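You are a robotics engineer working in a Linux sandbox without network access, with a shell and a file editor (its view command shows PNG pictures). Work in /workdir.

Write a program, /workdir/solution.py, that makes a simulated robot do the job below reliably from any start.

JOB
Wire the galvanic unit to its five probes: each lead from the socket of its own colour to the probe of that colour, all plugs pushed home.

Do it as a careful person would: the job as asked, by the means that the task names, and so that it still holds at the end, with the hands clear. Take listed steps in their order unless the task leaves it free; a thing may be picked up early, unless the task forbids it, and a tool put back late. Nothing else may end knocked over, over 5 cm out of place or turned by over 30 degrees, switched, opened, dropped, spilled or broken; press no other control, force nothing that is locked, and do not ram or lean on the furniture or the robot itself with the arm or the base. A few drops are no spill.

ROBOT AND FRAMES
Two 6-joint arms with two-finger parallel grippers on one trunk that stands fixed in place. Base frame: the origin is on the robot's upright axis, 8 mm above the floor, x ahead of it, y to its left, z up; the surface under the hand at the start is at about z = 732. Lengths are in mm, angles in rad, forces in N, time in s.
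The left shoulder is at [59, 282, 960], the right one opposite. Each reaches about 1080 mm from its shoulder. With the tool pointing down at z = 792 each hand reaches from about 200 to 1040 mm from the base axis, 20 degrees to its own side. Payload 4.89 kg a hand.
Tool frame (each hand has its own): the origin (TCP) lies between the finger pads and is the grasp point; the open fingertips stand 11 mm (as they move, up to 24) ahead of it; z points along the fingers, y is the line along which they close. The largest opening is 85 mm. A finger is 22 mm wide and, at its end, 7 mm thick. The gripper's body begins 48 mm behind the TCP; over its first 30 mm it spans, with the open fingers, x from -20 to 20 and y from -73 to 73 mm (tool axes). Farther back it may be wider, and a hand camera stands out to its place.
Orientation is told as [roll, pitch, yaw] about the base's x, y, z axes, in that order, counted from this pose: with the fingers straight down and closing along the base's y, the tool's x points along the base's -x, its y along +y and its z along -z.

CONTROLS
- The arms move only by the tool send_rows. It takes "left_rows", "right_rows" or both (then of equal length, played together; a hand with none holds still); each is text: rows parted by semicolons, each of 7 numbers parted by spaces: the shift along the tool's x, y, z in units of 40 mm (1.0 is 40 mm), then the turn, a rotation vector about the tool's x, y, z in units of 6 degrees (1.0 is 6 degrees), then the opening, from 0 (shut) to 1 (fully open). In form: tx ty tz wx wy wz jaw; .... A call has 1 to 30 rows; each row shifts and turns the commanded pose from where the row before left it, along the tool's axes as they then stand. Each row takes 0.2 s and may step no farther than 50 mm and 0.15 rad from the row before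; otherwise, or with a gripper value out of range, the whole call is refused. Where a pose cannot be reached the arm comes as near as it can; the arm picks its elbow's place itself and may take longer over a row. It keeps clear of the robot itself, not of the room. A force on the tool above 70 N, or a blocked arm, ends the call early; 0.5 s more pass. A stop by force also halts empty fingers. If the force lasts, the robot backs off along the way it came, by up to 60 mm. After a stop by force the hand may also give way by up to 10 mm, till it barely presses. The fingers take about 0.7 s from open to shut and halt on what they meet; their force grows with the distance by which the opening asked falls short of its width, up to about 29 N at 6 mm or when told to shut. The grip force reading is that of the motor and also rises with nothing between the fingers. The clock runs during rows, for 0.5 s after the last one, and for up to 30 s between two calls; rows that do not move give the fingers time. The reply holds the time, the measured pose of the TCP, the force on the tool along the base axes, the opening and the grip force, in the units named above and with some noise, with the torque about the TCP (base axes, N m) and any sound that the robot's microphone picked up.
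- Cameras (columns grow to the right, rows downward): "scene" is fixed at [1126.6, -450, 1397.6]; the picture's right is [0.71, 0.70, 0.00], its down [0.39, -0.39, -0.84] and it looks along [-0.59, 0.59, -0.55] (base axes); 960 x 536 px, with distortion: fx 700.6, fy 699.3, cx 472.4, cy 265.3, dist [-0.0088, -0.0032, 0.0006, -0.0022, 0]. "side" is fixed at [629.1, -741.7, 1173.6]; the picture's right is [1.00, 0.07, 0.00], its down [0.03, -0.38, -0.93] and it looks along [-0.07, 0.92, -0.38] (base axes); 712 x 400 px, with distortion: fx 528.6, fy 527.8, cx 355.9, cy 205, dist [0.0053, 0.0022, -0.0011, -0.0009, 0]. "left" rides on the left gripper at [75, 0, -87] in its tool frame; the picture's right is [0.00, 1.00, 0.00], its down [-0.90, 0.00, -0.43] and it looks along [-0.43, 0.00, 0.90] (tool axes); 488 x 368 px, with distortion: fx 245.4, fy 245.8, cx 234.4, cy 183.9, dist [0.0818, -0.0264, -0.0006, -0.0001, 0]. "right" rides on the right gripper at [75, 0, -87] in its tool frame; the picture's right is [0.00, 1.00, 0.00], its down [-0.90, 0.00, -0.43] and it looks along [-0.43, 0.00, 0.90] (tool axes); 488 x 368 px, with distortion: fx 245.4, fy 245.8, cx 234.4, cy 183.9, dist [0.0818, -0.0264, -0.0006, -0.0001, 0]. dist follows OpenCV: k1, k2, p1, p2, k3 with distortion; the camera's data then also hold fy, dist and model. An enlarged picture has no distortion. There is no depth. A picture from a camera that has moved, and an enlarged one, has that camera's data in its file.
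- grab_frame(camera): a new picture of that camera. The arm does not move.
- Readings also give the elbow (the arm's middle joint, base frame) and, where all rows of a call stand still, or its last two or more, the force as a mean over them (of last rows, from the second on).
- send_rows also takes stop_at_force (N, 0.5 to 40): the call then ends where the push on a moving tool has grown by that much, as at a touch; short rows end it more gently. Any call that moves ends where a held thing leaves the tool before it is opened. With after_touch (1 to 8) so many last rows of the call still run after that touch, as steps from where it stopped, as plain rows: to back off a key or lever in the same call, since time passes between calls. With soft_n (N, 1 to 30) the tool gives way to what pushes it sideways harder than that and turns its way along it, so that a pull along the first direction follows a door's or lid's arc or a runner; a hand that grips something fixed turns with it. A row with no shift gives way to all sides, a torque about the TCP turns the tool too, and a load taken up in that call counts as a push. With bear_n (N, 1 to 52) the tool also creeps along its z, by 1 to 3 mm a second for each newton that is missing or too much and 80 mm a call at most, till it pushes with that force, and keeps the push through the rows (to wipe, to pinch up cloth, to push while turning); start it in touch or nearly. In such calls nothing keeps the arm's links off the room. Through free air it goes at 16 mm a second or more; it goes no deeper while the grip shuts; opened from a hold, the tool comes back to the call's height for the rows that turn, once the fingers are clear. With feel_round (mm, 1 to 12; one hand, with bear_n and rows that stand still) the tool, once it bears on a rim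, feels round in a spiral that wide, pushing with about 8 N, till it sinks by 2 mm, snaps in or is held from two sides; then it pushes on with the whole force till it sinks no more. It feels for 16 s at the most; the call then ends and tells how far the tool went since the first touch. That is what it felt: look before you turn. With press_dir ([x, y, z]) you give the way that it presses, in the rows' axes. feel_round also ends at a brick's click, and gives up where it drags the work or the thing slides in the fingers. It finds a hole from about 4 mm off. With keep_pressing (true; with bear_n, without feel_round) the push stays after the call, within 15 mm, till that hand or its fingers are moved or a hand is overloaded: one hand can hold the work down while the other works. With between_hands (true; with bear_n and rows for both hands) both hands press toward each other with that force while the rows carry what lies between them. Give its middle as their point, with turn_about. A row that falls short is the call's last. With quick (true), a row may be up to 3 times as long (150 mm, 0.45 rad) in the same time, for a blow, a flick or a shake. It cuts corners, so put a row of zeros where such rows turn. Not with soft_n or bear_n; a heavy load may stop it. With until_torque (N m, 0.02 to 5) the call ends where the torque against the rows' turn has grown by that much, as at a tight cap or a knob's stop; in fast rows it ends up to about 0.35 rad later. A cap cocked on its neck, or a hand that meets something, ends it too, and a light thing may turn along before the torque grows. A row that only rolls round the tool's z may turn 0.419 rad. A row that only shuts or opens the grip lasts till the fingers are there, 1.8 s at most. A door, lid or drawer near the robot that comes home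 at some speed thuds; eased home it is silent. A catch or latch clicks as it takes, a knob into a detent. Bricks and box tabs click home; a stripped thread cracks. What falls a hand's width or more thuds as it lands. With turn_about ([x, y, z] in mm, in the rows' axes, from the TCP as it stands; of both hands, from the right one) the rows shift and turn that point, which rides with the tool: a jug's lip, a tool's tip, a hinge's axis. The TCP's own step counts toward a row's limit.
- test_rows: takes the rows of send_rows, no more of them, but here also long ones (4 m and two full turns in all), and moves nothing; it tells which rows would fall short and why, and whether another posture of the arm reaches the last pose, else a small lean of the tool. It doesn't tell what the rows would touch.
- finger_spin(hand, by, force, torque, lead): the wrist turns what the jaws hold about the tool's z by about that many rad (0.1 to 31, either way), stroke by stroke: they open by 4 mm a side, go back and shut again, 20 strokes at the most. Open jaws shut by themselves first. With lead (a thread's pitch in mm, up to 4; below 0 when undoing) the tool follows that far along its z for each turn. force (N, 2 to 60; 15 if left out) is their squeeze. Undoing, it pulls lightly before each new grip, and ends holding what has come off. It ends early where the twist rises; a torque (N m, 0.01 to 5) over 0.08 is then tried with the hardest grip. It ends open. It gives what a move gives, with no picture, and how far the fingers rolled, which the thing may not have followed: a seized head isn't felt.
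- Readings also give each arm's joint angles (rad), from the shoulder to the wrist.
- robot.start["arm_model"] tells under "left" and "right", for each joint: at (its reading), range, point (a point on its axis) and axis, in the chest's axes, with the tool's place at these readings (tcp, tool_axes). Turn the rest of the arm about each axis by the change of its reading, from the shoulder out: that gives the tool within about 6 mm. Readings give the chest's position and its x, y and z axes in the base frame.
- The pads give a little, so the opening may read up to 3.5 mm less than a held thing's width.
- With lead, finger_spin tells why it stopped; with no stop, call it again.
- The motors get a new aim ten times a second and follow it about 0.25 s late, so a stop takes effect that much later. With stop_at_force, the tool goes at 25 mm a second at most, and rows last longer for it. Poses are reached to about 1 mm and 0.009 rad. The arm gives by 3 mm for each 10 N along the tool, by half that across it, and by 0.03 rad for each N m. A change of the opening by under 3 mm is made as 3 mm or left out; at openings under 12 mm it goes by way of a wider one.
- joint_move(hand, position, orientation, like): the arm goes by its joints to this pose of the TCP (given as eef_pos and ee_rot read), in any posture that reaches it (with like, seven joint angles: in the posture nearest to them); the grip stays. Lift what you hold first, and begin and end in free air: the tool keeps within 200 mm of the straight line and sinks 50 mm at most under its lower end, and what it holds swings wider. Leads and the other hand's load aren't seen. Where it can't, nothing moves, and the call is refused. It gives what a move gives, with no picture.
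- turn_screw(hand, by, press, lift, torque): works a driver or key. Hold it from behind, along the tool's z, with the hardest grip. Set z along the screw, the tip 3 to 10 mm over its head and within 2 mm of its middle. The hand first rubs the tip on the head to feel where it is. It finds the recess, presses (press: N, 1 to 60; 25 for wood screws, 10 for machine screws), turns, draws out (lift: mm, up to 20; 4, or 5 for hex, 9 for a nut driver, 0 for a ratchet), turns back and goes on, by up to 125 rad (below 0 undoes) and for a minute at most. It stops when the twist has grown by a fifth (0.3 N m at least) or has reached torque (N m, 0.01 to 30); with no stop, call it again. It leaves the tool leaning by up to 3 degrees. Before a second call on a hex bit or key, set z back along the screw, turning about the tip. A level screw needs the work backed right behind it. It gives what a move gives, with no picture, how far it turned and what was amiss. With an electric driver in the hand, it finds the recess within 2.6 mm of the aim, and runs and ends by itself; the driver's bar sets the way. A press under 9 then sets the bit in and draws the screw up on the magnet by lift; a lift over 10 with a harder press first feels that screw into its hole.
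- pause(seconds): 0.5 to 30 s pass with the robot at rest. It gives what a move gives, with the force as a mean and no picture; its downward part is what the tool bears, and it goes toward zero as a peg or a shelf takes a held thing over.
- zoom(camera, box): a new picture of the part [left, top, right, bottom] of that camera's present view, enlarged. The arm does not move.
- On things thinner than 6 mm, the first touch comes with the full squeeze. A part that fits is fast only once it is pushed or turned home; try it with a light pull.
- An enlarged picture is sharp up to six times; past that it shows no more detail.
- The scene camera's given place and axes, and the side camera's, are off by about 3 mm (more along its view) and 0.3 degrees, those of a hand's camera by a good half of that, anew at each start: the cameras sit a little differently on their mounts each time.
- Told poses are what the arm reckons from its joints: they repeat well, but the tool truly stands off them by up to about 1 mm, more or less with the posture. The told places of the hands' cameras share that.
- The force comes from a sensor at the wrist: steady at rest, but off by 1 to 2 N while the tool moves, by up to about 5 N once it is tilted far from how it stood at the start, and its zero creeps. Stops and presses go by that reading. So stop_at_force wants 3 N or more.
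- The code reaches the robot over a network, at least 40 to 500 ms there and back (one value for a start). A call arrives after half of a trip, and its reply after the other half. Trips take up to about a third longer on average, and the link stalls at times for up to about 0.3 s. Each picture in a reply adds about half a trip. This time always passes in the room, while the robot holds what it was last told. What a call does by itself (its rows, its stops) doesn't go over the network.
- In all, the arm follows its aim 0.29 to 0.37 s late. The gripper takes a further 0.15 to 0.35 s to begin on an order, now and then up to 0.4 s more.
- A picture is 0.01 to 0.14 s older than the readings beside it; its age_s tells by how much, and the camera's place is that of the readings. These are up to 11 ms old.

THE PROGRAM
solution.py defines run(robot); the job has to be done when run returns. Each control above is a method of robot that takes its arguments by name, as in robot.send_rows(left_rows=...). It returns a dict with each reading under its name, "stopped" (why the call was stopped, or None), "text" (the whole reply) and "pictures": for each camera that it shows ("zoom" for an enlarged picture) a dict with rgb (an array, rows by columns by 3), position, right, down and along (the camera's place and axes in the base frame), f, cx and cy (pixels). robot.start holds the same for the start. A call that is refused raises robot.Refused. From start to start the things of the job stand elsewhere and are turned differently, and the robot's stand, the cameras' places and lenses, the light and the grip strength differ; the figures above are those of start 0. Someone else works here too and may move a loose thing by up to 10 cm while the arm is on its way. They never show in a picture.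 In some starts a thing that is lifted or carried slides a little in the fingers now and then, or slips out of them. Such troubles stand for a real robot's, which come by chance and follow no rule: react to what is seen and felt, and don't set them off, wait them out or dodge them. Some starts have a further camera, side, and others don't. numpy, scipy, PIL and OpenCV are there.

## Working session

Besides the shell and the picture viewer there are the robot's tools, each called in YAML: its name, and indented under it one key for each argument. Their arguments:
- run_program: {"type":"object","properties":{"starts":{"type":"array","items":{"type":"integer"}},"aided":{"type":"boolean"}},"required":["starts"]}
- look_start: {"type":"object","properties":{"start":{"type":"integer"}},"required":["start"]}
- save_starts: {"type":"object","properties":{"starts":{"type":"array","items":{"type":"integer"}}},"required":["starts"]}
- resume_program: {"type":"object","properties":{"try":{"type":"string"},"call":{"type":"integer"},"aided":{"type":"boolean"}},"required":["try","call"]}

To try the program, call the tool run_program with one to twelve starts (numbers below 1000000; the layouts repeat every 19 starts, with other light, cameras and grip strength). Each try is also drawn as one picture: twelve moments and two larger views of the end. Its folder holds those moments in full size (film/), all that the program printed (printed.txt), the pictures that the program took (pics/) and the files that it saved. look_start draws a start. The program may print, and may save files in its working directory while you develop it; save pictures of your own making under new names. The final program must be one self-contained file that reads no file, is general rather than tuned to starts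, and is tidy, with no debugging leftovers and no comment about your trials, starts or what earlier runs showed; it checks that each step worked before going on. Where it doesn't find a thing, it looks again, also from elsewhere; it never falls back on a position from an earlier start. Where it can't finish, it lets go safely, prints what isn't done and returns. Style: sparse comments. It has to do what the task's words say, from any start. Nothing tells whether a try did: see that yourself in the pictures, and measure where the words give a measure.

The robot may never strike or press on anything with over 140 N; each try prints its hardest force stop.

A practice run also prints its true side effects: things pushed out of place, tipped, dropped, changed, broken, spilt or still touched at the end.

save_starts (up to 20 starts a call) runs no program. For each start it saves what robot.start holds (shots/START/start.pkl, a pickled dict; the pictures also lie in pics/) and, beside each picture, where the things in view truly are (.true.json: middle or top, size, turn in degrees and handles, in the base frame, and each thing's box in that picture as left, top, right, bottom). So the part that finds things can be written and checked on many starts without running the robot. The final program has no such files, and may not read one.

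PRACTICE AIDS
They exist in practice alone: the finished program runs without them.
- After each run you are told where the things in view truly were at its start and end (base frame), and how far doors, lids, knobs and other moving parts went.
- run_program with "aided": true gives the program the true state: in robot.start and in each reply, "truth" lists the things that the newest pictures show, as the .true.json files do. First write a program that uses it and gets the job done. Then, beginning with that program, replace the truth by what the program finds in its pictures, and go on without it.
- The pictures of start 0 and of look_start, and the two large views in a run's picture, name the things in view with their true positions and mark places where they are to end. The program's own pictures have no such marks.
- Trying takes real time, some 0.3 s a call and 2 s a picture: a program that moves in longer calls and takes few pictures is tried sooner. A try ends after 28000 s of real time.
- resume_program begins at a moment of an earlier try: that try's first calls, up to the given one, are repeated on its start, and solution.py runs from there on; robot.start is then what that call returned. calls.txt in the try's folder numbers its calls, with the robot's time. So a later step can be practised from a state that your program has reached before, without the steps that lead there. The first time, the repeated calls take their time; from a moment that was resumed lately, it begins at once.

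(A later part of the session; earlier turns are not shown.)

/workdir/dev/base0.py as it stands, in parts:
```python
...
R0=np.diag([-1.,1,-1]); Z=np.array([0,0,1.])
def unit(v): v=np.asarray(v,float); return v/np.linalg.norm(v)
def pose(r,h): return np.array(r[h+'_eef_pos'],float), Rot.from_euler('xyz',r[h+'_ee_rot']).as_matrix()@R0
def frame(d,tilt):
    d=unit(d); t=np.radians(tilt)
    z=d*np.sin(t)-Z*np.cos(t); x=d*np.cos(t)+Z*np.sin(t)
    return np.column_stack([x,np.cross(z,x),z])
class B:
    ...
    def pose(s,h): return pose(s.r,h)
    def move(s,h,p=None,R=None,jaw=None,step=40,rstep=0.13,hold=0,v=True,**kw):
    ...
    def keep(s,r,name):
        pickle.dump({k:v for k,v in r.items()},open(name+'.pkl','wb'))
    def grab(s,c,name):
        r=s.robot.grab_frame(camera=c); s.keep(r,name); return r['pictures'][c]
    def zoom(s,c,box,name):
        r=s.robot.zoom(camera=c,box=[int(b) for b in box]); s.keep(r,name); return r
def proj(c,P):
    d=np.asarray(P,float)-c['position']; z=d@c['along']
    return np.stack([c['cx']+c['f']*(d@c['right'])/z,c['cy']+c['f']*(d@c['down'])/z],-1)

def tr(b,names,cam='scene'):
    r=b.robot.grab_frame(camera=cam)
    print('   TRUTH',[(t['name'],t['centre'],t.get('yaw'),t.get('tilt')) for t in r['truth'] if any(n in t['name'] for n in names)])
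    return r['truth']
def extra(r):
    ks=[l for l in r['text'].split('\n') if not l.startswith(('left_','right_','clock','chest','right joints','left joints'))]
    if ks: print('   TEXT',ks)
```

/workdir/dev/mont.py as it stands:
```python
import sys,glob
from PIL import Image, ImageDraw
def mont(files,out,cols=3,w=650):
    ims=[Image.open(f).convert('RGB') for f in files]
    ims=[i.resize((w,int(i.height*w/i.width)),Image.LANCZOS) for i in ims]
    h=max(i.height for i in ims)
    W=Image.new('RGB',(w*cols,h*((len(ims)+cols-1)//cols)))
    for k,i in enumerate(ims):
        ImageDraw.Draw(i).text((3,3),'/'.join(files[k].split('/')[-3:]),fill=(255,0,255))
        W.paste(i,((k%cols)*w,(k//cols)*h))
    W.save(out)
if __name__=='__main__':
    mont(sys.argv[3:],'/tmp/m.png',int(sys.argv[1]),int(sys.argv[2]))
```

View /tmp/m.png

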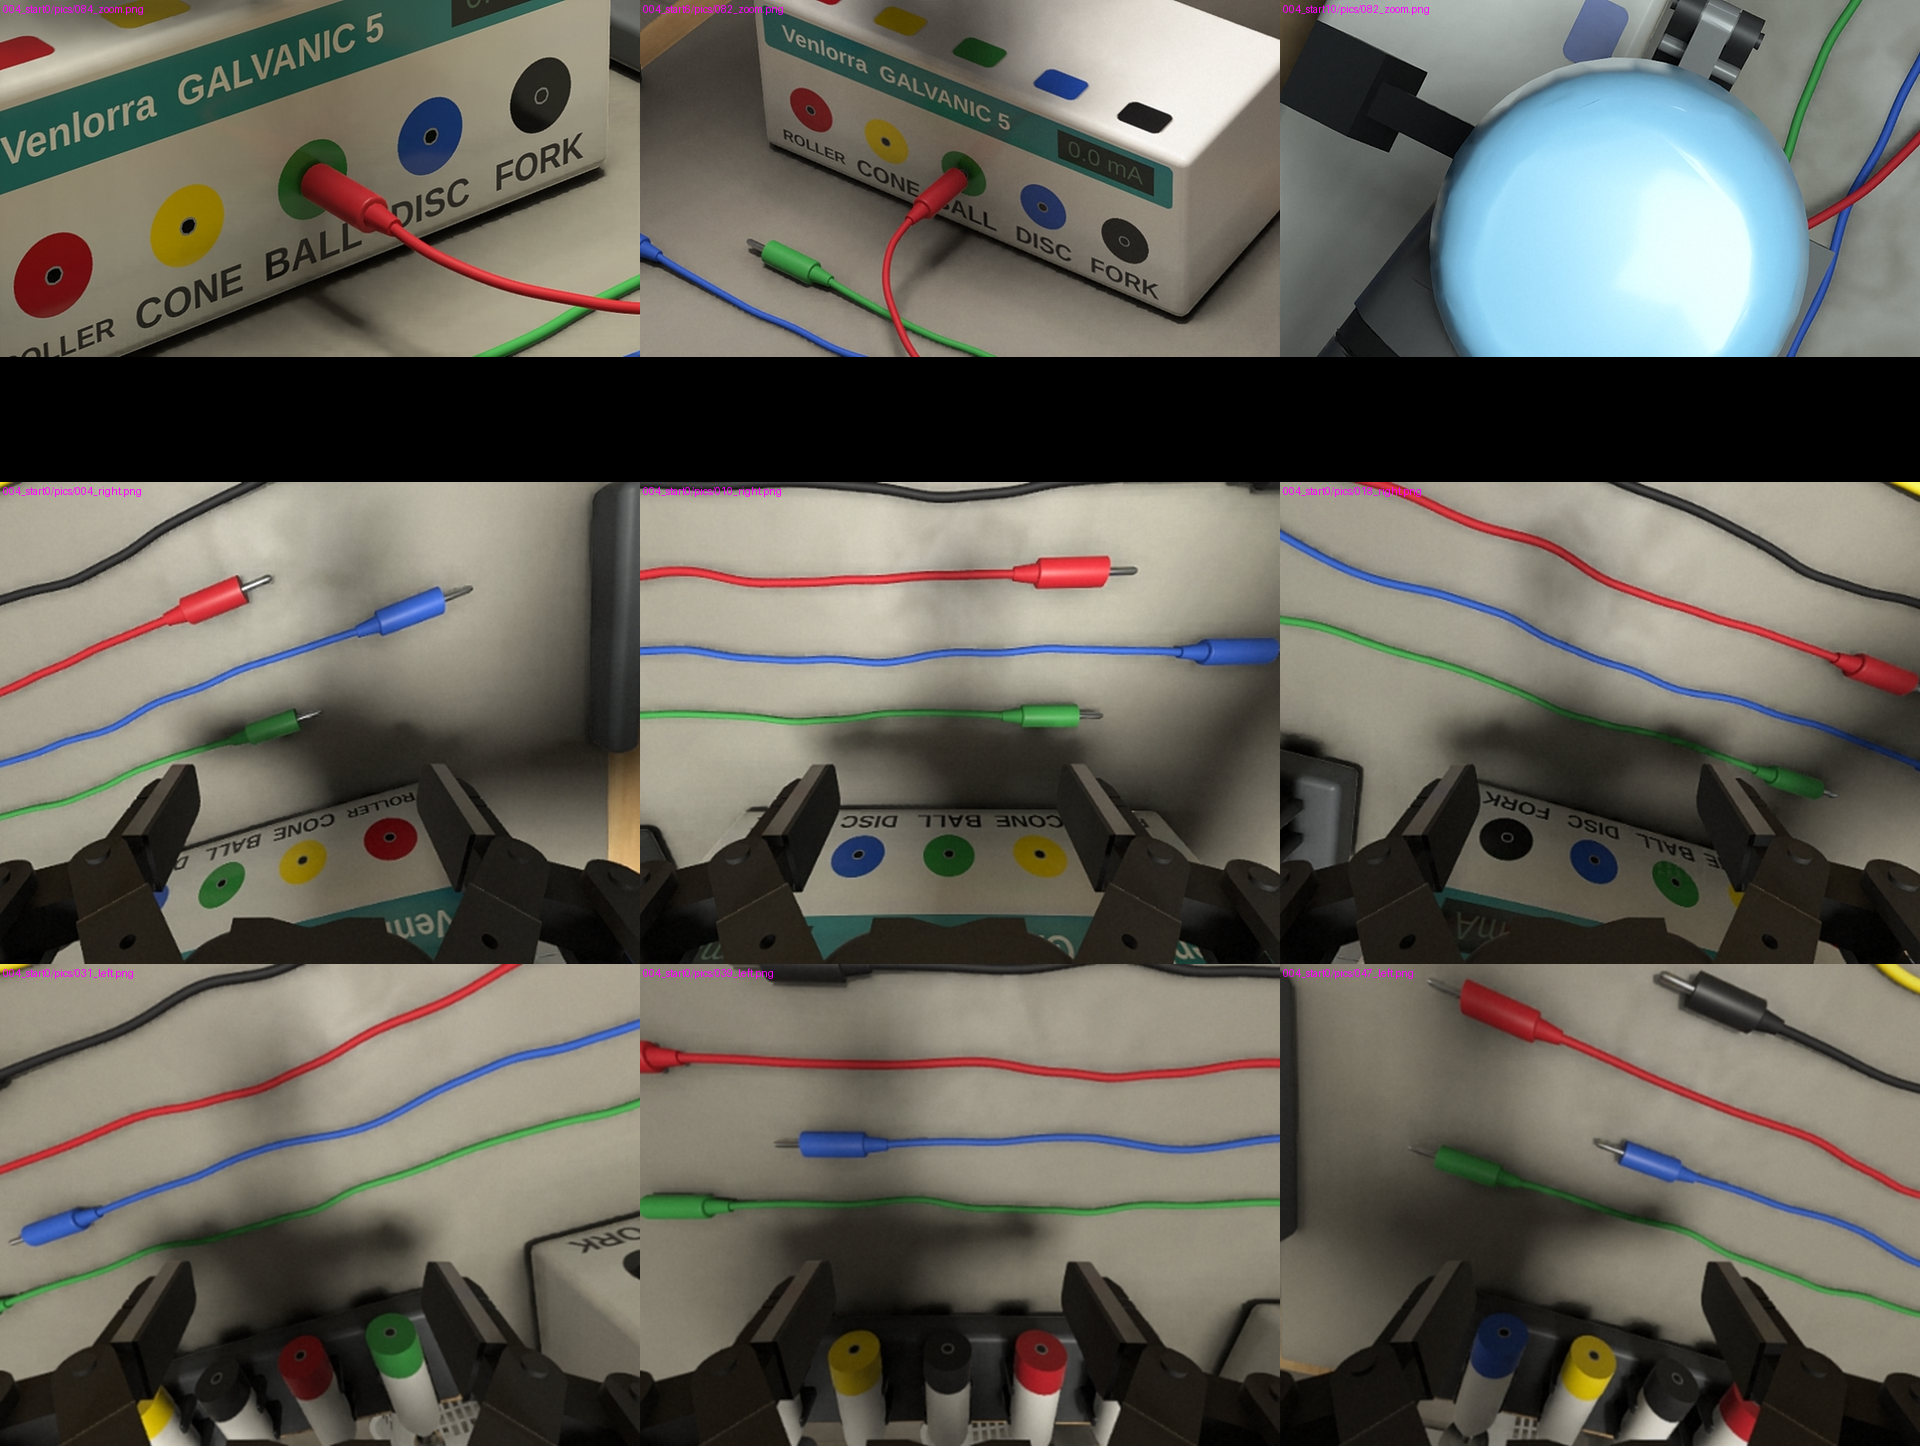

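```bash
cd /workdir; cat >> dev/base0.py <<'E'
import builtins
def print(*a):
    with open('log.txt','a') as f: builtins.print(*a,file=f)
E
cat dev/base0.py - > solution.py <<'E'
def run(robot):
    b=B(robot)
    pl=np.array([t['centre'] for t in robot.start['truth'] if 'plug' in t['name']])
    u=unit((pl[1::2]-pl[::2]).mean(0)*[1,1,0]); v=np.cross(Z,u); O=pl.mean(0)+141.9*u+181.1*v-6.3*Z; M=np.array([u,v,Z]); print(O,u)
    def st(h,T): print('     AT',(M@(b.pose(h)[0]-T)).round(1),'F',(M@np.array(b.r.get(h+'_mean force',b.r[h+'_ft_force']))).round(1),'T',(M@np.array(b.r[h+'_ft_torque'])).round(2),'other',(M@(b.pose('left')[0]-O)).round(1),(M@np.array(b.r['left_ft_force'])).round(1))
    Bk=O-300*u+53*v+60*Z; Rb=frame(-v,60)
    b.move('left',Bk+v*50+Z*100,Rb,jaw=0); b.move('left',Bk+v*35,Rb); b.move('left',Bk+v*20,Rb,step=1,stop_at_force=3)
    h='right'; P=pl[4]; d=-u; S=O-300*u-53*v+40*Z; t=10
    G=P-d*10
    b.move(h,G+Z*60,frame(d,t),jaw=26)
    b.move(h,G+Z*24,frame(d,t))
    b.move(h,G+Z*12,frame(d,t),step=1,stop_at_force=4)
    z=b.pose(h)[0][2]; print('touch',z-O[2])
    G[2]=z+1
    b.move(h,G,frame(d,t)); b.move(h,jaw=0); G[2]=b.pose(h)[0][2]
    b.move(h,G+Z*35,frame(d,t))
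    b.zoom(h,[195,170,277,232],'held')
    T=S+Z*(G[2]-O[2]-6.0)-22*v
    b.move(h,T-v*30,frame(v,t),step=20); b.move(h,T-v*18,frame(v,t))
    for k in range(13):
        extra(b.move(h,T-v*(14-2*k),frame(v,t),hold=2,v=False)); st(h,T)
    tr(b,['red plug','holder','unit'])
    for k in range(3):
        extra(b.move(h,T-v*(-6+3*k),frame(v,t),hold=2,v=False)); st(h,T)
    extra(b.move(h,jaw=26)); b.move(h,b.pose(h)[0]+Z*30-v*20)
    b.move(h,S-v*45+Z*40,frame(v,25))
    c=b.grab(h,'x');  x,y=proj(c,S)
    b.zoom(h,[x-41,y-31,x+41,y+31],h+'3')
E
```

```text
(no output)
```

run_program:
  starts: [0,6,10]
  aided: true

```text
start 0: the program ran to its end; ended at 58 s after 34 calls; force stops 0; side effects: galvanic unit is still touched; picture: runs/005_start0/film.png
truly, at the start (base frame, mm): yellow lead middle [799.0, -3.0, 746.0]; yellow plug middle [624.0, -173.0, 749.0], turned -47.0 degrees; yellow plug middle [976.0, 166.0, 749.0], turned 134.0 degrees; black lead middle [719.0, -35.0, 746.0]; black plug middle [544.0, -205.0, 749.0], turned 157.0 degrees; black plug middle [896.0, 133.0, 749.0], turned -53.0 degrees; red lead middle [754.0, 44.0, 746.0]; red plug middle [580.0, -126.0, 749.0], turned 135.0 degrees; red plug middle [931.0, 212.0, 749.0], turned -47.0 degrees; blue lead middle [673.0, 13.0, 746.0]; blue plug middle [498.0, -157.0, 749.0], turned -47.0 degrees; blue plug middle [849.0, 182.0, 749.0], turned 134.0 degrees; green lead middle [708.0, 92.0, 746.0]; green plug middle [533.0, -78.0, 749.0], turned 157.0 degrees; green plug middle [885.0, 260.0, 749.0], turned -53.0 degrees; probe holder middle [708.0, 251.0, 770.0], turned 44.0 degrees
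truly, at the end (base frame, mm): yellow lead middle [799.0, -3.0, 746.0]; yellow plug middle [624.0, -173.0, 749.0], turned -47.0 degrees; yellow plug middle [976.0, 166.0, 749.0], turned 135.0 degrees; black lead middle [719.0, -35.0, 746.0]; black plug middle [544.0, -205.0, 749.0], turned 147.0 degrees; black plug middle [896.0, 133.0, 750.0], turned -56.0 degrees; red lead middle [737.0, 49.0, 753.0]; red plug middle [536.0, -3.0, 784.0], turned 44.0 degrees; red plug middle [922.0, 202.0, 750.0], turned -45.0 degrees; blue lead middle [673.0, 13.0, 746.0]; blue plug middle [498.0, -157.0, 750.0], turned -59.0 degrees; blue plug middle [850.0, 181.0, 750.0], turned 144.0 degrees; green lead middle [708.0, 92.0, 746.0]; green plug middle [533.0, -78.0, 749.0], turned 150.0 degrees; green plug middle [885.0, 260.0, 750.0], turned -57.0 degrees; galvanic unit middle [491.0, 44.0, 795.0], turned 44.0 degrees

start 6: the program ran to its end; ended at 51 s after 34 calls; force stops 0; side effects: galvanic unit is still touched; picture: runs/005_start6/film.png
truly, at the start (base frame, mm): yellow lead middle [774.0, -49.0, 759.0]; yellow plug middle [595.0, -215.0, 762.0], turned -48.0 degrees; yellow plug middle [954.0, 115.0, 762.0], turned 133.0 degrees; black lead middle [693.0, -80.0, 759.0]; black plug middle [515.0, -246.0, 762.0], turned 156.0 degrees; black plug middle [873.0, 85.0, 762.0], turned -54.0 degrees; red lead middle [729.0, -1.0, 759.0]; red plug middle [552.0, -168.0, 762.0], turned 133.0 degrees; red plug middle [910.0, 163.0, 762.0], turned -48.0 degrees; blue lead middle [648.0, -31.0, 759.0]; blue plug middle [469.0, -197.0, 762.0], turned -48.0 degrees; blue plug middle [828.0, 134.0, 762.0], turned 133.0 degrees; green lead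 middle [684.0, 47.0, 759.0]; green plug middle [506.0, -119.0, 762.0], turned 156.0 degrees; green plug middle [865.0, 212.0, 762.0], turned -54.0 degrees; galvanic unit middle [468.0, 2.0, 808.0], turned 43.0 degrees
truly, at the end (base frame, mm): yellow lead middle [774.0, -49.0, 759.0]; yellow plug middle [595.0, -215.0, 762.0], turned -48.0 degrees; yellow plug middle [954.0, 116.0, 762.0], turned 133.0 degrees; black lead middle [693.0, -80.0, 759.0]; black plug middle [514.0, -246.0, 762.0], turned 143.0 degrees; black plug middle [873.0, 85.0, 762.0], turned -56.0 degrees; red lead middle [713.0, 5.0, 766.0]; red plug middle [511.0, -44.0, 796.0], turned 43.0 degrees; red plug middle [902.0, 154.0, 762.0], turned -46.0 degrees; blue lead middle [648.0, -31.0, 759.0]; blue plug middle [470.0, -198.0, 762.0], turned -67.0 degrees; blue plug middle [828.0, 133.0, 762.0], turned 144.0 degrees; green lead middle [684.0, 47.0, 759.0]; green plug middle [506.0, -119.0, 762.0], turned 144.0 degrees; green plug middle [865.0, 212.0, 762.0], turned -56.0 degrees; galvanic unit middle [467.0, 4.0, 808.0], turned 43.0 degrees

start 10: the program ran to its end; ended at 49 s after 34 calls; force stops 0; side effects: none; picture: runs/005_start10/film.png
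truly, at the start (base frame, mm): yellow lead middle [790.0, 75.0, 756.0]; yellow plug middle [623.0, -102.0, 760.0], turned -44.0 degrees; yellow plug middle [959.0, 251.0, 760.0], turned 137.0 degrees; black lead middle [711.0, 40.0, 756.0]; black plug middle [544.0, -138.0, 760.0], turned 159.0 degrees; black plug middle [881.0, 216.0, 760.0], turned -50.0 degrees; red lead middle [743.0, 121.0, 756.0]; red plug middle [576.0, -58.0, 760.0], turned 137.0 degrees; red plug middle [913.0, 296.0, 760.0], turned -44.0 degrees; blue lead middle [664.0, 86.0, 756.0]; blue plug middle [496.0, -91.0, 760.0], turned -44.0 degrees; blue plug middle [832.0, 262.0, 760.0], turned 137.0 degrees; green lead middle [695.0, 166.0, 756.0]; green plug middle [528.0, -11.0, 760.0], turned 159.0 degrees; green plug middle [865.0, 342.0, 760.0], turned -50.0 degrees; probe holder middle [688.0, 325.0, 781.0], turned 46.0 degrees
truly, at the end (base frame, mm): yellow lead middle [790.0, 75.0, 756.0]; yellow plug middle [623.0, -102.0, 760.0], turned -44.0 degrees; yellow plug middle [959.0, 251.0, 760.0], turned 137.0 degrees; black lead middle [711.0, 40.0, 756.0]; black plug middle [544.0, -138.0, 760.0], turned 147.0 degrees; black plug middle [881.0, 216.0, 760.0], turned -49.0 degrees; red lead middle [727.0, 124.0, 763.0]; red plug middle [529.0, 64.0, 793.0], turned 65.0 degrees; red plug middle [905.0, 286.0, 760.0], turned -42.0 degrees; blue lead middle [664.0, 86.0, 756.0]; blue plug middle [496.0, -92.0, 760.0], turned -58.0 degrees; blue plug middle [833.0, 261.0, 760.0], turned 146.0 degrees; green lead middle [695.0, 166.0, 756.0]; green plug middle [528.0, -11.0, 760.0], turned 148.0 degrees; green plug middle [864.0, 342.0, 760.0], turned -50.0 degrees; galvanic unit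 middle [476.0, 112.0, 805.0], turned 48.0 degrees
```

```bash
cd /workdir/runs; for d in $(ls -d 005*); do echo $d; grep -E "AT|TEXT|TRUTH|touch|^left" $d/log.txt | cut -c1-170; done; python3 /workdir/dev/mont.py 3 500 $(ls 005*/pics/*.png | grep -v "000_\|scene")
```

```text
005_start0
left t 4.8 err [ 0.02 -0.16  0.4 ] [ 0.05  0.05 -0.  ] F [1.1, 2.5, -1.9] open 0.0 23.7 None real 2.4
left t 6.4 err [-0.58 -0.35  0.2 ] [ 0.05  0.05 -0.12] F [0.8, 2.7, -0.7] open 0.0 23.2 None real 0.8
left t 9.7 err [-3.48  3.36 -0.5 ] [ 0.05  0.05 -0.  ] F [1.6, 3.3, -2.1] open 0.0 23.7 stopped in row 13 (left hand): the force on the tool changed by as much as was ask
touch 25.899999999999977
     AT [ -0.2 -14.2  -0.2] F [ 0.1 -0.2 -0.8] T [ 0.08 -0.05  0.  ] other [-300.    77.8   59.4] [ 3.5  0.1 -1.9]
     AT [ -0.3 -12.6   0. ] F [ 0.2 -1.6  0.2] T [ 0.06 -0.03 -0.02] other [-300.    77.8   59.4] [ 3.3  0.3 -1.8]
     AT [ -0.1 -11.5   0. ] F [ 0.5 -3.6 -0.1] T [-0.03  0.04  0.01] other [-300.1   77.9   59.4] [ 3.3  0.4 -1.3]
     AT [  0.  -10.6   0.1] F [ 0.1 -5.9 -0.4] T [-0.18  0.01  0.02] other [-300.1   77.9   59.4] [ 3.5  0.5 -1.6]
     AT [ 0.1 -7.7  0.1] F [ 0.3 -4.6 -0.9] T [-0.13 -0.07 -0.01] other [-300.    77.8   59.4] [ 3.4  0.3 -1.6]
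     AT [-0.2 -6.9  0.4] F [-0.3 -7.5 -1. ] T [-0.15 -0.07  0.01] other [-300.    77.8   59.4] [ 3.4  0.8 -1.4]
     AT [ 0.2 -6.   0.3] F [ -0.3 -11.1  -1.6] T [-0.23 -0.04  0.01] other [-300.1   77.9   59.4] [ 3.3  1.3 -1.5]
     AT [ 0.2 -5.4  0.4] F [ -0.3 -13.9  -1.8] T [-0.35 -0.08 -0.01] other [-300.1   77.9   59.4] [ 3.3  1.4 -1.7]
     AT [ 0.1 -4.9  0.6] F [ -0.3 -16.4  -2.3] T [-0.44 -0.06  0.  ] other [-300.1   77.9   59.4] [ 3.5  1.6 -1.4]
     AT [ 0.3 -2.5  1.2] F [ -1.5 -17.6  -1.5] T [-0.32  0.07  0.08] other [-299.9   79.5   59.9] [ 2.4  7.1 -0.2]
     AT [ 0.2 -2.5  1.2] F [ -0.4 -20.6  -0.8] T [-0.38  0.01  0.05] other [-299.9   79.5   59.9] [ 3.   7.1 -0.1]
   TEXT ['heard: snap']
     AT [0.1 1.7 1.1] F [  0.4 -17.5  -2.7] T [-0.35  0.    0.01] other [-299.9   80.2   60.4] [ 2.9 10.1  1.3]
     AT [-0.   2.9  1.1] F [  0.2 -19.3  -2.8] T [-0.31 -0.01  0.02] other [-300.2   80.6   60.6] [ 3.2 11.6  1.4]
   TRUTH [('red plug', [536.0, -3.0, 784.0], 33.0, 88), ('red plug', [923.0, 203.0, 750.0], -45.0, 90), ('galvanic unit', [491.0, 44.0, 795.0], 44.0, 0)]
     AT [0.  2.8 0.9] F [ 0.6 -9.7 -2.4] T [-0.16 -0.05 -0.01] other [-300.2   80.6   60.6] [ 3.4 11.7  1.8]
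     AT [0.1 2.5 0.6] F [ 0.5 -2.1 -1.8] T [-0.05 -0.01  0.  ] other [-300.2   80.6   60.6] [ 2.8 10.3  1.6]
     AT [0.1 2.3 0.3] F [ 0.4  5.8 -0.8] T [ 0.17 -0.03 -0.01] other [-300.2   80.6   60.6] [3.  9.9 0.9]
005_start10
left t 4.4 err [31.96 29.34 15.5 ] [  8.64  -3.38 -14.56] F [-1.4, -1.0, 1.6] open 0.0 25.2 None real 2.2
left t 5.3 err [ 21.3   39.29 114.  ] [  8.43  -3.39 -14.81] F [-0.9, -1.4, 1.2] open 0.0 25.0 None real 0.5
left t 9.3 err [ 18.64  37.43 113.4 ] [  8.51  -3.43 -14.83] F [-1.8, -1.1, 1.4] open 0.0 25.1 None real 2.2
touch 25.899999999999977
     AT [  0.3 -13.9   0.1] F [-0.4 -0.7 -0.4] T [ 0.13 -0.07 -0.01] other [-260.    85.3  173.3] [-2.2  0.5  1.4]
     AT [  0.3 -11.8   0. ] F [-0.3 -0.9 -0. ] T [ 0.07 -0.02  0.01] other [-260.    85.3  173.3] [-1.7  0.2  1.4]
     AT [  0.8 -10.8   0. ] F [-0.8 -2.8  0.4] T [ 0.01 -0.04  0.03] other [-260.    85.3  173.3] [-2.   0.6  1.4]
     AT [ 0.3 -8.6  0.2] F [-0.2 -3.7 -0.1] T [ 0.14 -0.07  0.01] other [-260.    85.3  173.3] [-1.8  0.5  0.9]
     AT [ 0.5 -6.6  0.3] F [-1.  -4.5 -0.1] T [0.06 0.03 0.03] other [-260.    85.3  173.3] [-2.   0.3  1.2]
     AT [ 0.4 -5.9  0.1] F [-1.6 -6.7 -0.4] T [ 0.01 -0.01  0.04] other [-260.1   85.3  173.3] [-1.9  0.5  1. ]
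     AT [ 0.6 -5.1  0.2] F [-2.  -9.2 -0.2] T [-0.03  0.01  0.07] other [-260.    85.2  173.3] [-2.   0.5  1.2]
     AT [ 0.2 -3.9  0.6] F [  0.2 -11.5  -1. ] T [-0.1  -0.01  0.01] other [-260.    85.2  173.3] [-2.1  0.5  1.2]
   TEXT ['heard: snap']
     AT [ 0.3 -0.8  0.3] F [-0.2 -9.  -1.4] T [-0.02 -0.11 -0.01] other [-260.    85.2  173.3] [-1.8  0.6  1.2]
     AT [ 0.4 -0.3  0.3] F [ -2.5 -12.3  -0.7] T [-0.06 -0.02  0.04] other [-260.1   85.1  173.3] [-2.   0.8  1.2]
     AT [ 0.3 -0.2  0.4] F [ -0.5 -16.4  -1.1] T [-0.1  -0.05  0.  ] other [-260.    85.   173.2] [-2.   0.7  1.2]
     AT [0.3 3.1 0.2] F [ -0.6 -14.1  -1.4] T [-0.21 -0.06  0.01] other [-260.    85.   173.2] [-1.8  0.5  1. ]
     AT [ 1.2  7.8 -0.2] F [ 1.5 -9.3 -1.9] T [-0.14 -0.14  0.  ] other [-260.    85.3  173.2] [-2.3  0.1  1.4]
   TRUTH [('red plug', [524.0, 68.0, 794.0], 47.0, 90), ('red plug', [905.0, 286.0, 760.0], -43.0, 90), ('galvanic unit', [476.0, 112.0, 805.0], 48.0, 0)]
     AT [ 1.2  7.6 -0.4] F [ 1.1  0.6 -3.6] T [-0.   -0.11 -0.02] other [-260.    85.4  173.3] [-2.   0.4  1.1]
     AT [ 0.9  6.6 -0.5] F [ 1.6  7.3 -3.5] T [ 0.16 -0.2  -0.08] other [-260.    85.5  173.3] [-2.1  0.3  1. ]
     AT [ 0.9  1.3 -0.2] F [ 1.8  4.2 -3.5] T [ 0.01 -0.1  -0.05] other [-260.    85.4  173.3] [-2.2  0.5  1.2]
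005_start6
left t 4.6 err [-0.86 -0.32  0.3 ] [0.15 0.1  0.17] F [-0.7, 0.8, -1.1] open 0.0 22.4 None real 2.4
left t 6.0 err [-1.23 -0.1  -0.1 ] [0.23 0.02 0.02] F [-1.0, 1.1, -1.3] open 0.0 22.5 None real 0.7
left t 9.4 err [-3.5   3.83  0.5 ] [0.19 0.06 0.04] F [-1.5, 1.7, -0.9] open 0.0 22.5 stopped in row 14 (left hand): the force on the tool changed by as much as was asked
touch 25.399999999999977
     AT [  0.3 -14.    0.1] F [-0.8 -1.5 -0.1] T [ 0.1  -0.01  0.04] other [-300.2   78.3   60.5] [-0.5  1.7 -1.1]
     AT [ -0.1 -13.    0. ] F [-3.  -3.7 -0.4] T [0.11 0.01 0.1 ] other [-300.2   78.3   60.5] [-0.5  1.5 -1. ]
     AT [ -0.3 -11.9   0.1] F [-3.2 -5.9  0. ] T [-0.03 -0.03  0.1 ] other [-300.2   78.3   60.5] [-0.5  1.2 -1.5]
     AT [ -0.  -11.    0.1] F [-4.  -8.5  0.2] T [-0.07 -0.03  0.1 ] other [-300.3   78.2   60.5] [-0.5  1.8 -1. ]
     AT [-0.3 -8.   0.2] F [-2.  -6.5 -0.1] T [-0.08 -0.02  0.05] other [-300.2   78.3   60.5] [-0.3  1.5 -1.1]
     AT [-0.2 -7.4  0.3] F [-3.8 -9.4  0.2] T [-0.1  -0.05  0.09] other [-300.2   78.3   60.5] [-0.7  1.9 -1.1]
     AT [-0.2 -6.8  0.2] F [ -3.1 -13.1  -0. ] T [-0.2  -0.01  0.11] other [-300.2   78.3   60.5] [-0.3  1.9 -1.3]
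     AT [-0.4 -6.1  0.5] F [ -3.9 -17.6  -0.2] T [-0.28 -0.04  0.08] other [-300.2   78.3   60.5] [-0.2  2.  -1.3]
     AT [ 0.1 -4.3  1. ] F [ -2.8 -18.7   0.1] T [-0.21  0.05  0.09] other [-300.4   79.4   60.7] [-0.8  6.4 -1.5]
     AT [ 0.1 -2.9  1.2] F [ -2.1 -20.7  -0.1] T [-0.27  0.    0.08] other [-300.5   80.    60.7] [-0.3  8.8 -1.6]
   TEXT ['heard: snap']
     AT [-0.2  0.5  0.8] F [ -1.8 -18.1  -0.2] T [-0.25 -0.    0.04] other [-300.4   80.5   60.8] [-0.4  9.1 -1.7]
     AT [-0.1  0.5  0.9] F [ -2.8 -20.3  -1.3] T [-0.32 -0.02  0.07] other [-300.4   80.5   60.8] [-0.6  9.4 -1.8]
     AT [-0.1  1.6  0.8] F [ -1.7 -23.4  -1.9] T [-0.39 -0.04  0.04] other [-300.4   80.5   60.8] [-0.5  9.5 -1.6]
   TRUTH [('red plug', [511.0, -44.0, 797.0], 32.0, 88), ('red plug', [902.0, 154.0, 762.0], -46.0, 90), ('galvanic unit', [467.0, 4.0, 808.0], 43.0, 0)]
     AT [-0.2  1.5  0.7] F [ -1.1 -15.   -1.7] T [-0.32 -0.04  0.01] other [-300.4   80.6   60.8] [-0.4  9.1 -1.6]
     AT [-0.   1.4  0.4] F [-1.5 -6.9 -0.9] T [-0.18 -0.01  0.04] other [-300.4   80.6   60.8] [-0.9  9.  -1.6]
     AT [0.1 1.3 0.2] F [-3.   1.4 -0.7] T [ 0.09 -0.07  0.05] other [-300.4   80.6   60.8] [-0.5  8.2 -2.1]
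```

View /tmp/m.png

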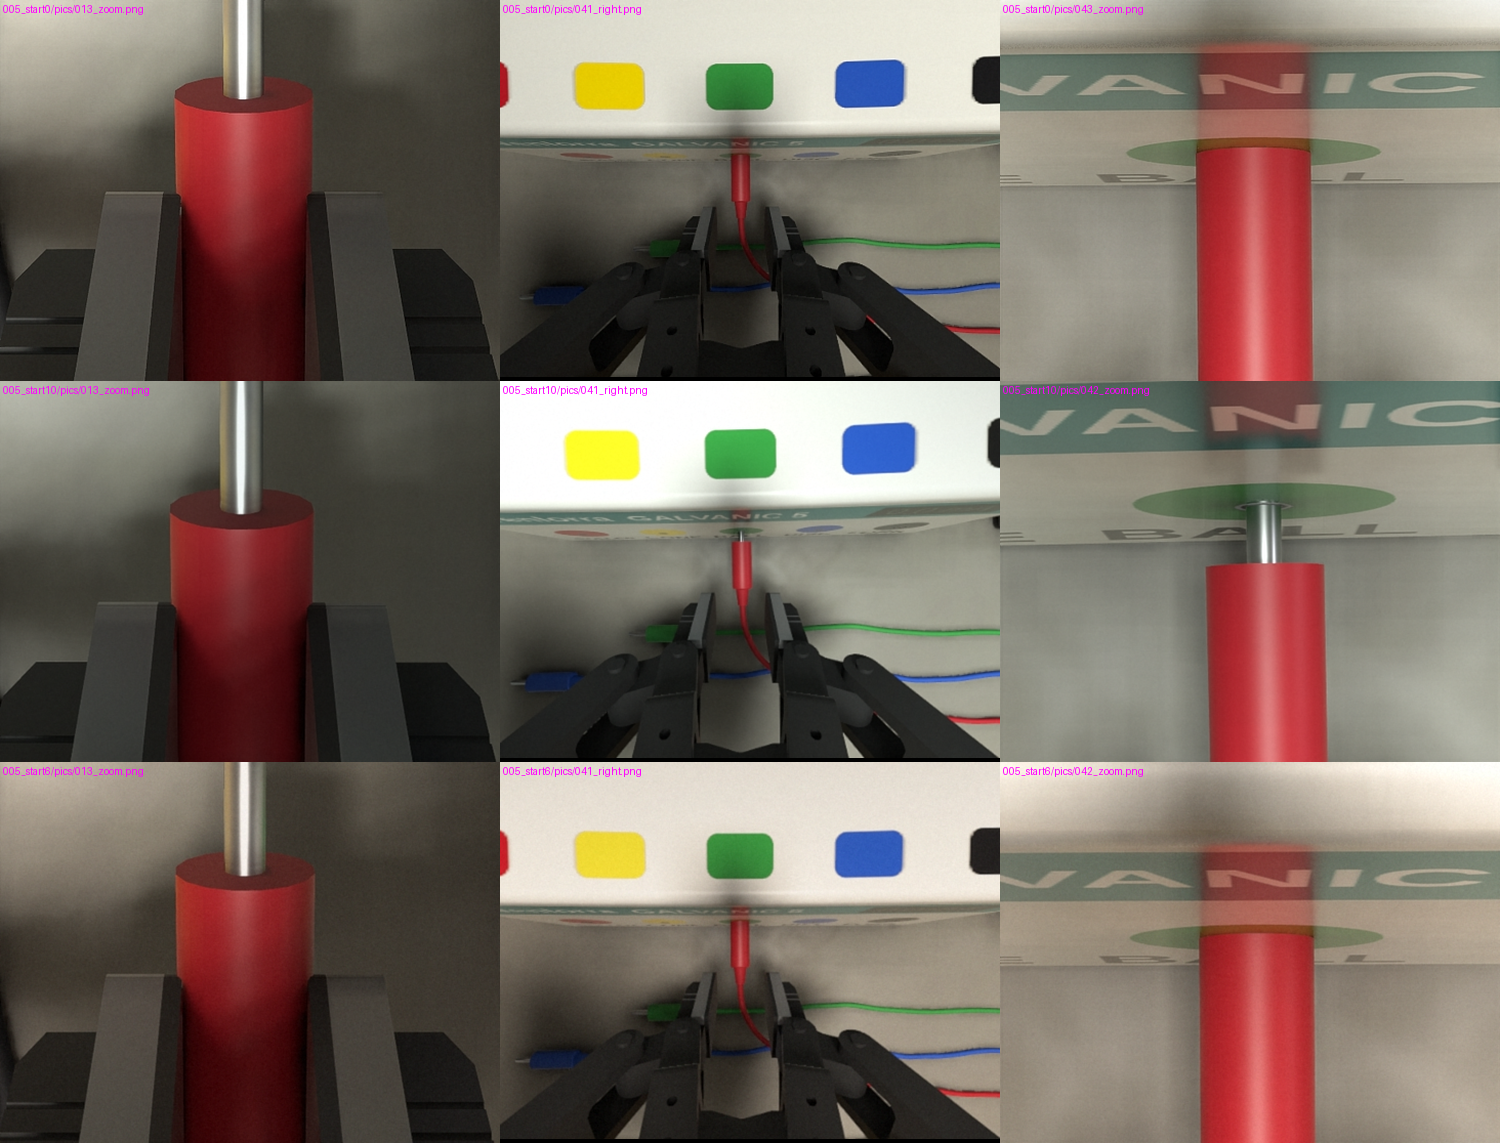

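```bash
cd /workdir; cat dev/base0.py - > solution.py <<'E'
def test(b,h,p,R):
    p0,Ra=b.cmd[h]; w=Rot.from_matrix(Ra.T@R).as_rotvec()
    r=b.robot.test_rows(**{h+'_rows':' '.join('%.5f'%x for x in [*(Ra.T@(p-p0)/40),*(w/np.radians(6)),b.jaw[h]])})
    print('TEST',(p-p0).round(0),{k:v for k,v in r.items() if k not in('truth','pictures')})
def run(robot):
    b=B(robot); c=robot.start['pictures']['scene']
    P=np.array([800,-60,880.]); a=unit(P+Z*120-c['position']); r=unit(np.cross(a,Z)); dn=np.cross(a,r)
    x,y=proj(c,P+Z*110)
    for n,(R,j) in enumerate([(np.column_stack([-r,np.cross(dn,-r),dn]),12),(np.column_stack([a,np.cross(dn,a),dn]),0),(np.column_stack([a,np.cross(dn,a),dn]),26)]):
        b.move('right',P,R,jaw=j,hold=4); b.keep(b.r,f'r{n}')
        b.zoom('scene',[x-200,y-180,x+200,y+180],f'g{n}')
    b.move('right',[600,-100,1000],R0,jaw=0); b.move('left',[600,200,1000],R0,jaw=0); b.keep(b.r,'r3'); b.grab('scene','g3'); b.grab('side','g4')
    test(b,'left',np.array([600,100,1000]),R0)
    test(b,'left',np.array([600,-100,1000]),R0)
    b.move('left',[600,-100,1000],R0,step=15); extra(b.r); print(b.pose('left'))
    b.move('left',[600,0,1000],R0); print(b.pose('left')[0]); b.cmd['left']=b.pose('left')
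    for dl,dr in (([0,-1,0],[0,1,0]),([0,1,0],[0,1,0]),([0,1,0],[0,-1,0])):
        b.move('left',[600,200,1000],frame(dl,0)); b.move('right',[600,-100,1000],frame(dr,0))
        test(b,'left',np.array([600,-100,1000]),frame(dl,0))
    b.move('left',[600,200,1000],frame([0,-1,0],80)); b.move('right',[600,-100,1000],R0);b.move('right',[600,-100,1000],frame([0,1,0],0))
    test(b,'left',np.array([600,-100,1000]),frame([0,-1,0],80))
    b.move('left',[600,200,1200],frame([0,-1,0],60))
    test(b,'left',np.array([600,-100,1200]),frame([0,-1,0],60))
E
```

```text
(no output)
```

run_program:
  starts: [4]

```text
start 4: the program ran to its end; ended at 47 s after 29 calls; force stops 0; side effects: none; picture: runs/006_start4/film.png
truly, at the start (base frame, mm): yellow lead middle [803.0, 57.0, 753.0]; yellow plug middle [631.0, -116.0, 757.0], turned -46.0 degrees; yellow plug middle [976.0, 230.0, 757.0], turned 136.0 degrees; black lead middle [723.0, 24.0, 753.0]; black plug middle [551.0, -150.0, 757.0], turned 158.0 degrees; black plug middle [896.0, 196.0, 757.0], turned -52.0 degrees; red lead middle [756.0, 104.0, 753.0]; red plug middle [585.0, -70.0, 757.0], turned 136.0 degrees; red plug middle [930.0, 275.0, 757.0], turned -46.0 degrees; blue lead middle [676.0, 71.0, 753.0]; blue plug middle [504.0, -102.0, 757.0], turned -46.0 degrees; blue plug middle [849.0, 243.0, 757.0], turned 136.0 degrees; green lead middle [709.0, 151.0, 753.0]; green plug middle [538.0, -23.0, 757.0], turned 158.0 degrees; green plug middle [883.0, 322.0, 757.0], turned -52.0 degrees; probe holder middle [706.0, 309.0, 778.0], turned 45.0 degrees
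truly, at the end (base frame, mm): yellow lead middle [803.0, 57.0, 753.0]; yellow plug middle [631.0, -116.0, 757.0], turned -46.0 degrees; yellow plug middle [976.0, 230.0, 757.0], turned 136.0 degrees; black lead middle [723.0, 24.0, 753.0]; black plug middle [551.0, -150.0, 757.0], turned 158.0 degrees; black plug middle [896.0, 196.0, 757.0], turned -52.0 degrees; red lead middle [756.0, 104.0, 753.0]; red plug middle [585.0, -70.0, 757.0], turned 136.0 degrees; red plug middle [930.0, 275.0, 757.0], turned -46.0 degrees; blue lead middle [676.0, 71.0, 753.0]; blue plug middle [504.0, -102.0, 757.0], turned -46.0 degrees; blue plug middle [849.0, 243.0, 757.0], turned 136.0 degrees; green lead middle [709.0, 151.0, 753.0]; green plug middle [538.0, -23.0, 757.0], turned 158.0 degrees; green plug middle [883.0, 322.0, 757.0], turned -52.0 degrees; galvanic unit middle [495.0, 96.0, 802.0], turned 45.0 degrees
```

```bash
cd /workdir/runs/006_start4; cut -c1-330 log.txt | grep -v "^right t"; cat > /tmp/g.py <<'E'
import sys; sys.path.insert(0,'/workdir/dev')
from base0 import *
ims=[]
for n in range(3):
    r=pickle.load(open(f'r{n}.pkl','rb')); c=pickle.load(open(f'g{n}.pkl','rb'))['pictures']['zoom']
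    p,R=pose(r,'right'); ax=R[:,0] if n==0 else R[:,1]
    k=2.6
    A,Bz=np.meshgrid(np.arange(-120,120,1/k),np.arange(-260,40,1/k))
    px=proj(c,p+A[...,None]*ax+Bz[...,None]*R[:,2]).astype(np.float32)
    im=cv2.remap(c['rgb'],px[...,0],px[...,1],cv2.INTER_CUBIC); im=(255*(im/255)**0.5).astype(np.uint8)
    for g in range(-120,120,20): cv2.line(im,(int((g+120)*k),0),(int((g+120)*k),999),(0,160,255),1); cv2.putText(im,str(g),(int((g+120)*k),12),0,.4,(255,0,0))
    for g in range(-260,40,20): cv2.line(im,(0,int((g+260)*k)),(999,int((g+260)*k)),(0,160,255),1); cv2.putText(im,str(g),(0,int((g+260)*k)),0,.4,(255,0,0))
    ims.append(im)
cv2.imwrite('/tmp/m.png',np.hstack(ims)[...,::-1])
E
python3 /tmp/g.py
```

```text
left t 14.0 err [-0.6 -0.5 -0.2] [ 0.   -0.23  0.  ] F [0.2, 0.2, 0.2] open 0.0 27.4 None real 1.4
TEST [   0. -100.    0.] {'stopped': None, 'text': 'every row is in reach', 'every row is in reach': ''}
TEST [   0. -300.    0.] {'stopped': None, 'text': 'left hand would fall short: row 1 (row 1: the arm would meet the other arm; short by 80.0 mm and 0.0 rad; no clear posture reaches the last pose from here; it does with the tool turned by [-0.524, 0.0, 0.0] rad about the base axes)', 'left hand would fall short': 'row 1 (row 1:
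left t 18.2 err [ 2.7 94.8  0.6] [-5.21 -0.51 -0.2 ] F [-1.3, 53.5, 1.0] open 0.0 27.3 None real 2.9
   TEXT ['left hand out of reach, approached as far as the arm can: row 15 (row 15: the arm would meet the other arm; short by 6.0 mm and 0.0 rad)']
(array([ 602.7,   -5.2, 1000.6]), array([[-0.999955  ,  0.00380544,  0.00868998],
       [ 0.00299987,  0.99585542, -0.09090094],
       [-0.00899988, -0.09087078, -0.99582202]]))
left t 19.8 err [-0.5 80.5  0. ] [-0.17  0.    0.  ] F [-0.4, -0.6, -0.4] open 0.0 27.7 None real 1.5
[ 599.5   80.5 1000. ]
left t 23.1 err [0.1 0.3 0. ] [ 0.   0.  -0.1] F [-0.5, -0.3, 0.0] open 0.0 27.3 None real 2.6
TEST [   0. -300.    0.] {'stopped': None, 'text': 'left hand would fall short: row 1 (row 1: the arm would meet the other arm; short by 81.0 mm and 0.0 rad; no clear posture reaches the last pose from here; it does with the tool turned by [-0.367, -0.367, 0.0] rad about the base axes)', 'left hand would fall short': 'row 1 (row
left t 32.3 err [0.2 0.2 0.2] [-0.11  0.   -0.3 ] F [0.1, 0.2, 0.2] open 0.0 27.6 None real 3.7
TEST [   0. -300.    0.] {'stopped': None, 'text': 'left hand would fall short: row 1 (row 1: the arm would meet the other arm; short by 81.0 mm and 0.0 rad; no clear posture reaches the last pose from here; it does with the tool turned by [-0.367, -0.367, 0.0] rad about the base axes)', 'left hand would fall short': 'row 1 (row
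left t 34.3 err [0.2 0.1 0.2] [-0.11  0.   -0.18] F [0.0, -0.1, 0.2] open 0.0 27.5 None real 0.7
TEST [   0. -300.    0.] {'stopped': None, 'text': 'left hand would fall short: row 1 (row 1: the arm would meet the other arm; short by 77.0 mm and 0.0 rad; no clear posture reaches the last pose from here; it does with the tool turned by [-0.367, -0.367, 0.0] rad about the base axes)', 'left hand would fall short': 'row 1 (row
left t 42.8 err [0.1 0.1 0.3] [ 0.3   0.1  -0.09] F [-1.9, -2.6, 0.4] open 0.0 27.3 None real 4.1
TEST [   0. -300.    0.] {'stopped': None, 'text': 'every row is in reach', 'every row is in reach': ''}
left t 46.7 err [ 0.1 -0.4  0.3] [0.18 0.   0.07] F [-2.0, -2.4, 0.4] open 0.0 27.1 None real 1.6
TEST [   0. -300.    0.] {'stopped': None, 'text': 'left hand would fall short: row 1 (row 1: the arm would meet the other arm; short by 62.0 mm and 0.0 rad; no clear posture reaches the last pose from here)', 'left hand would fall short': 'row 1 (row 1: the arm would meet the other arm; short by 62.0 mm and 0.0 rad; no clear po
```

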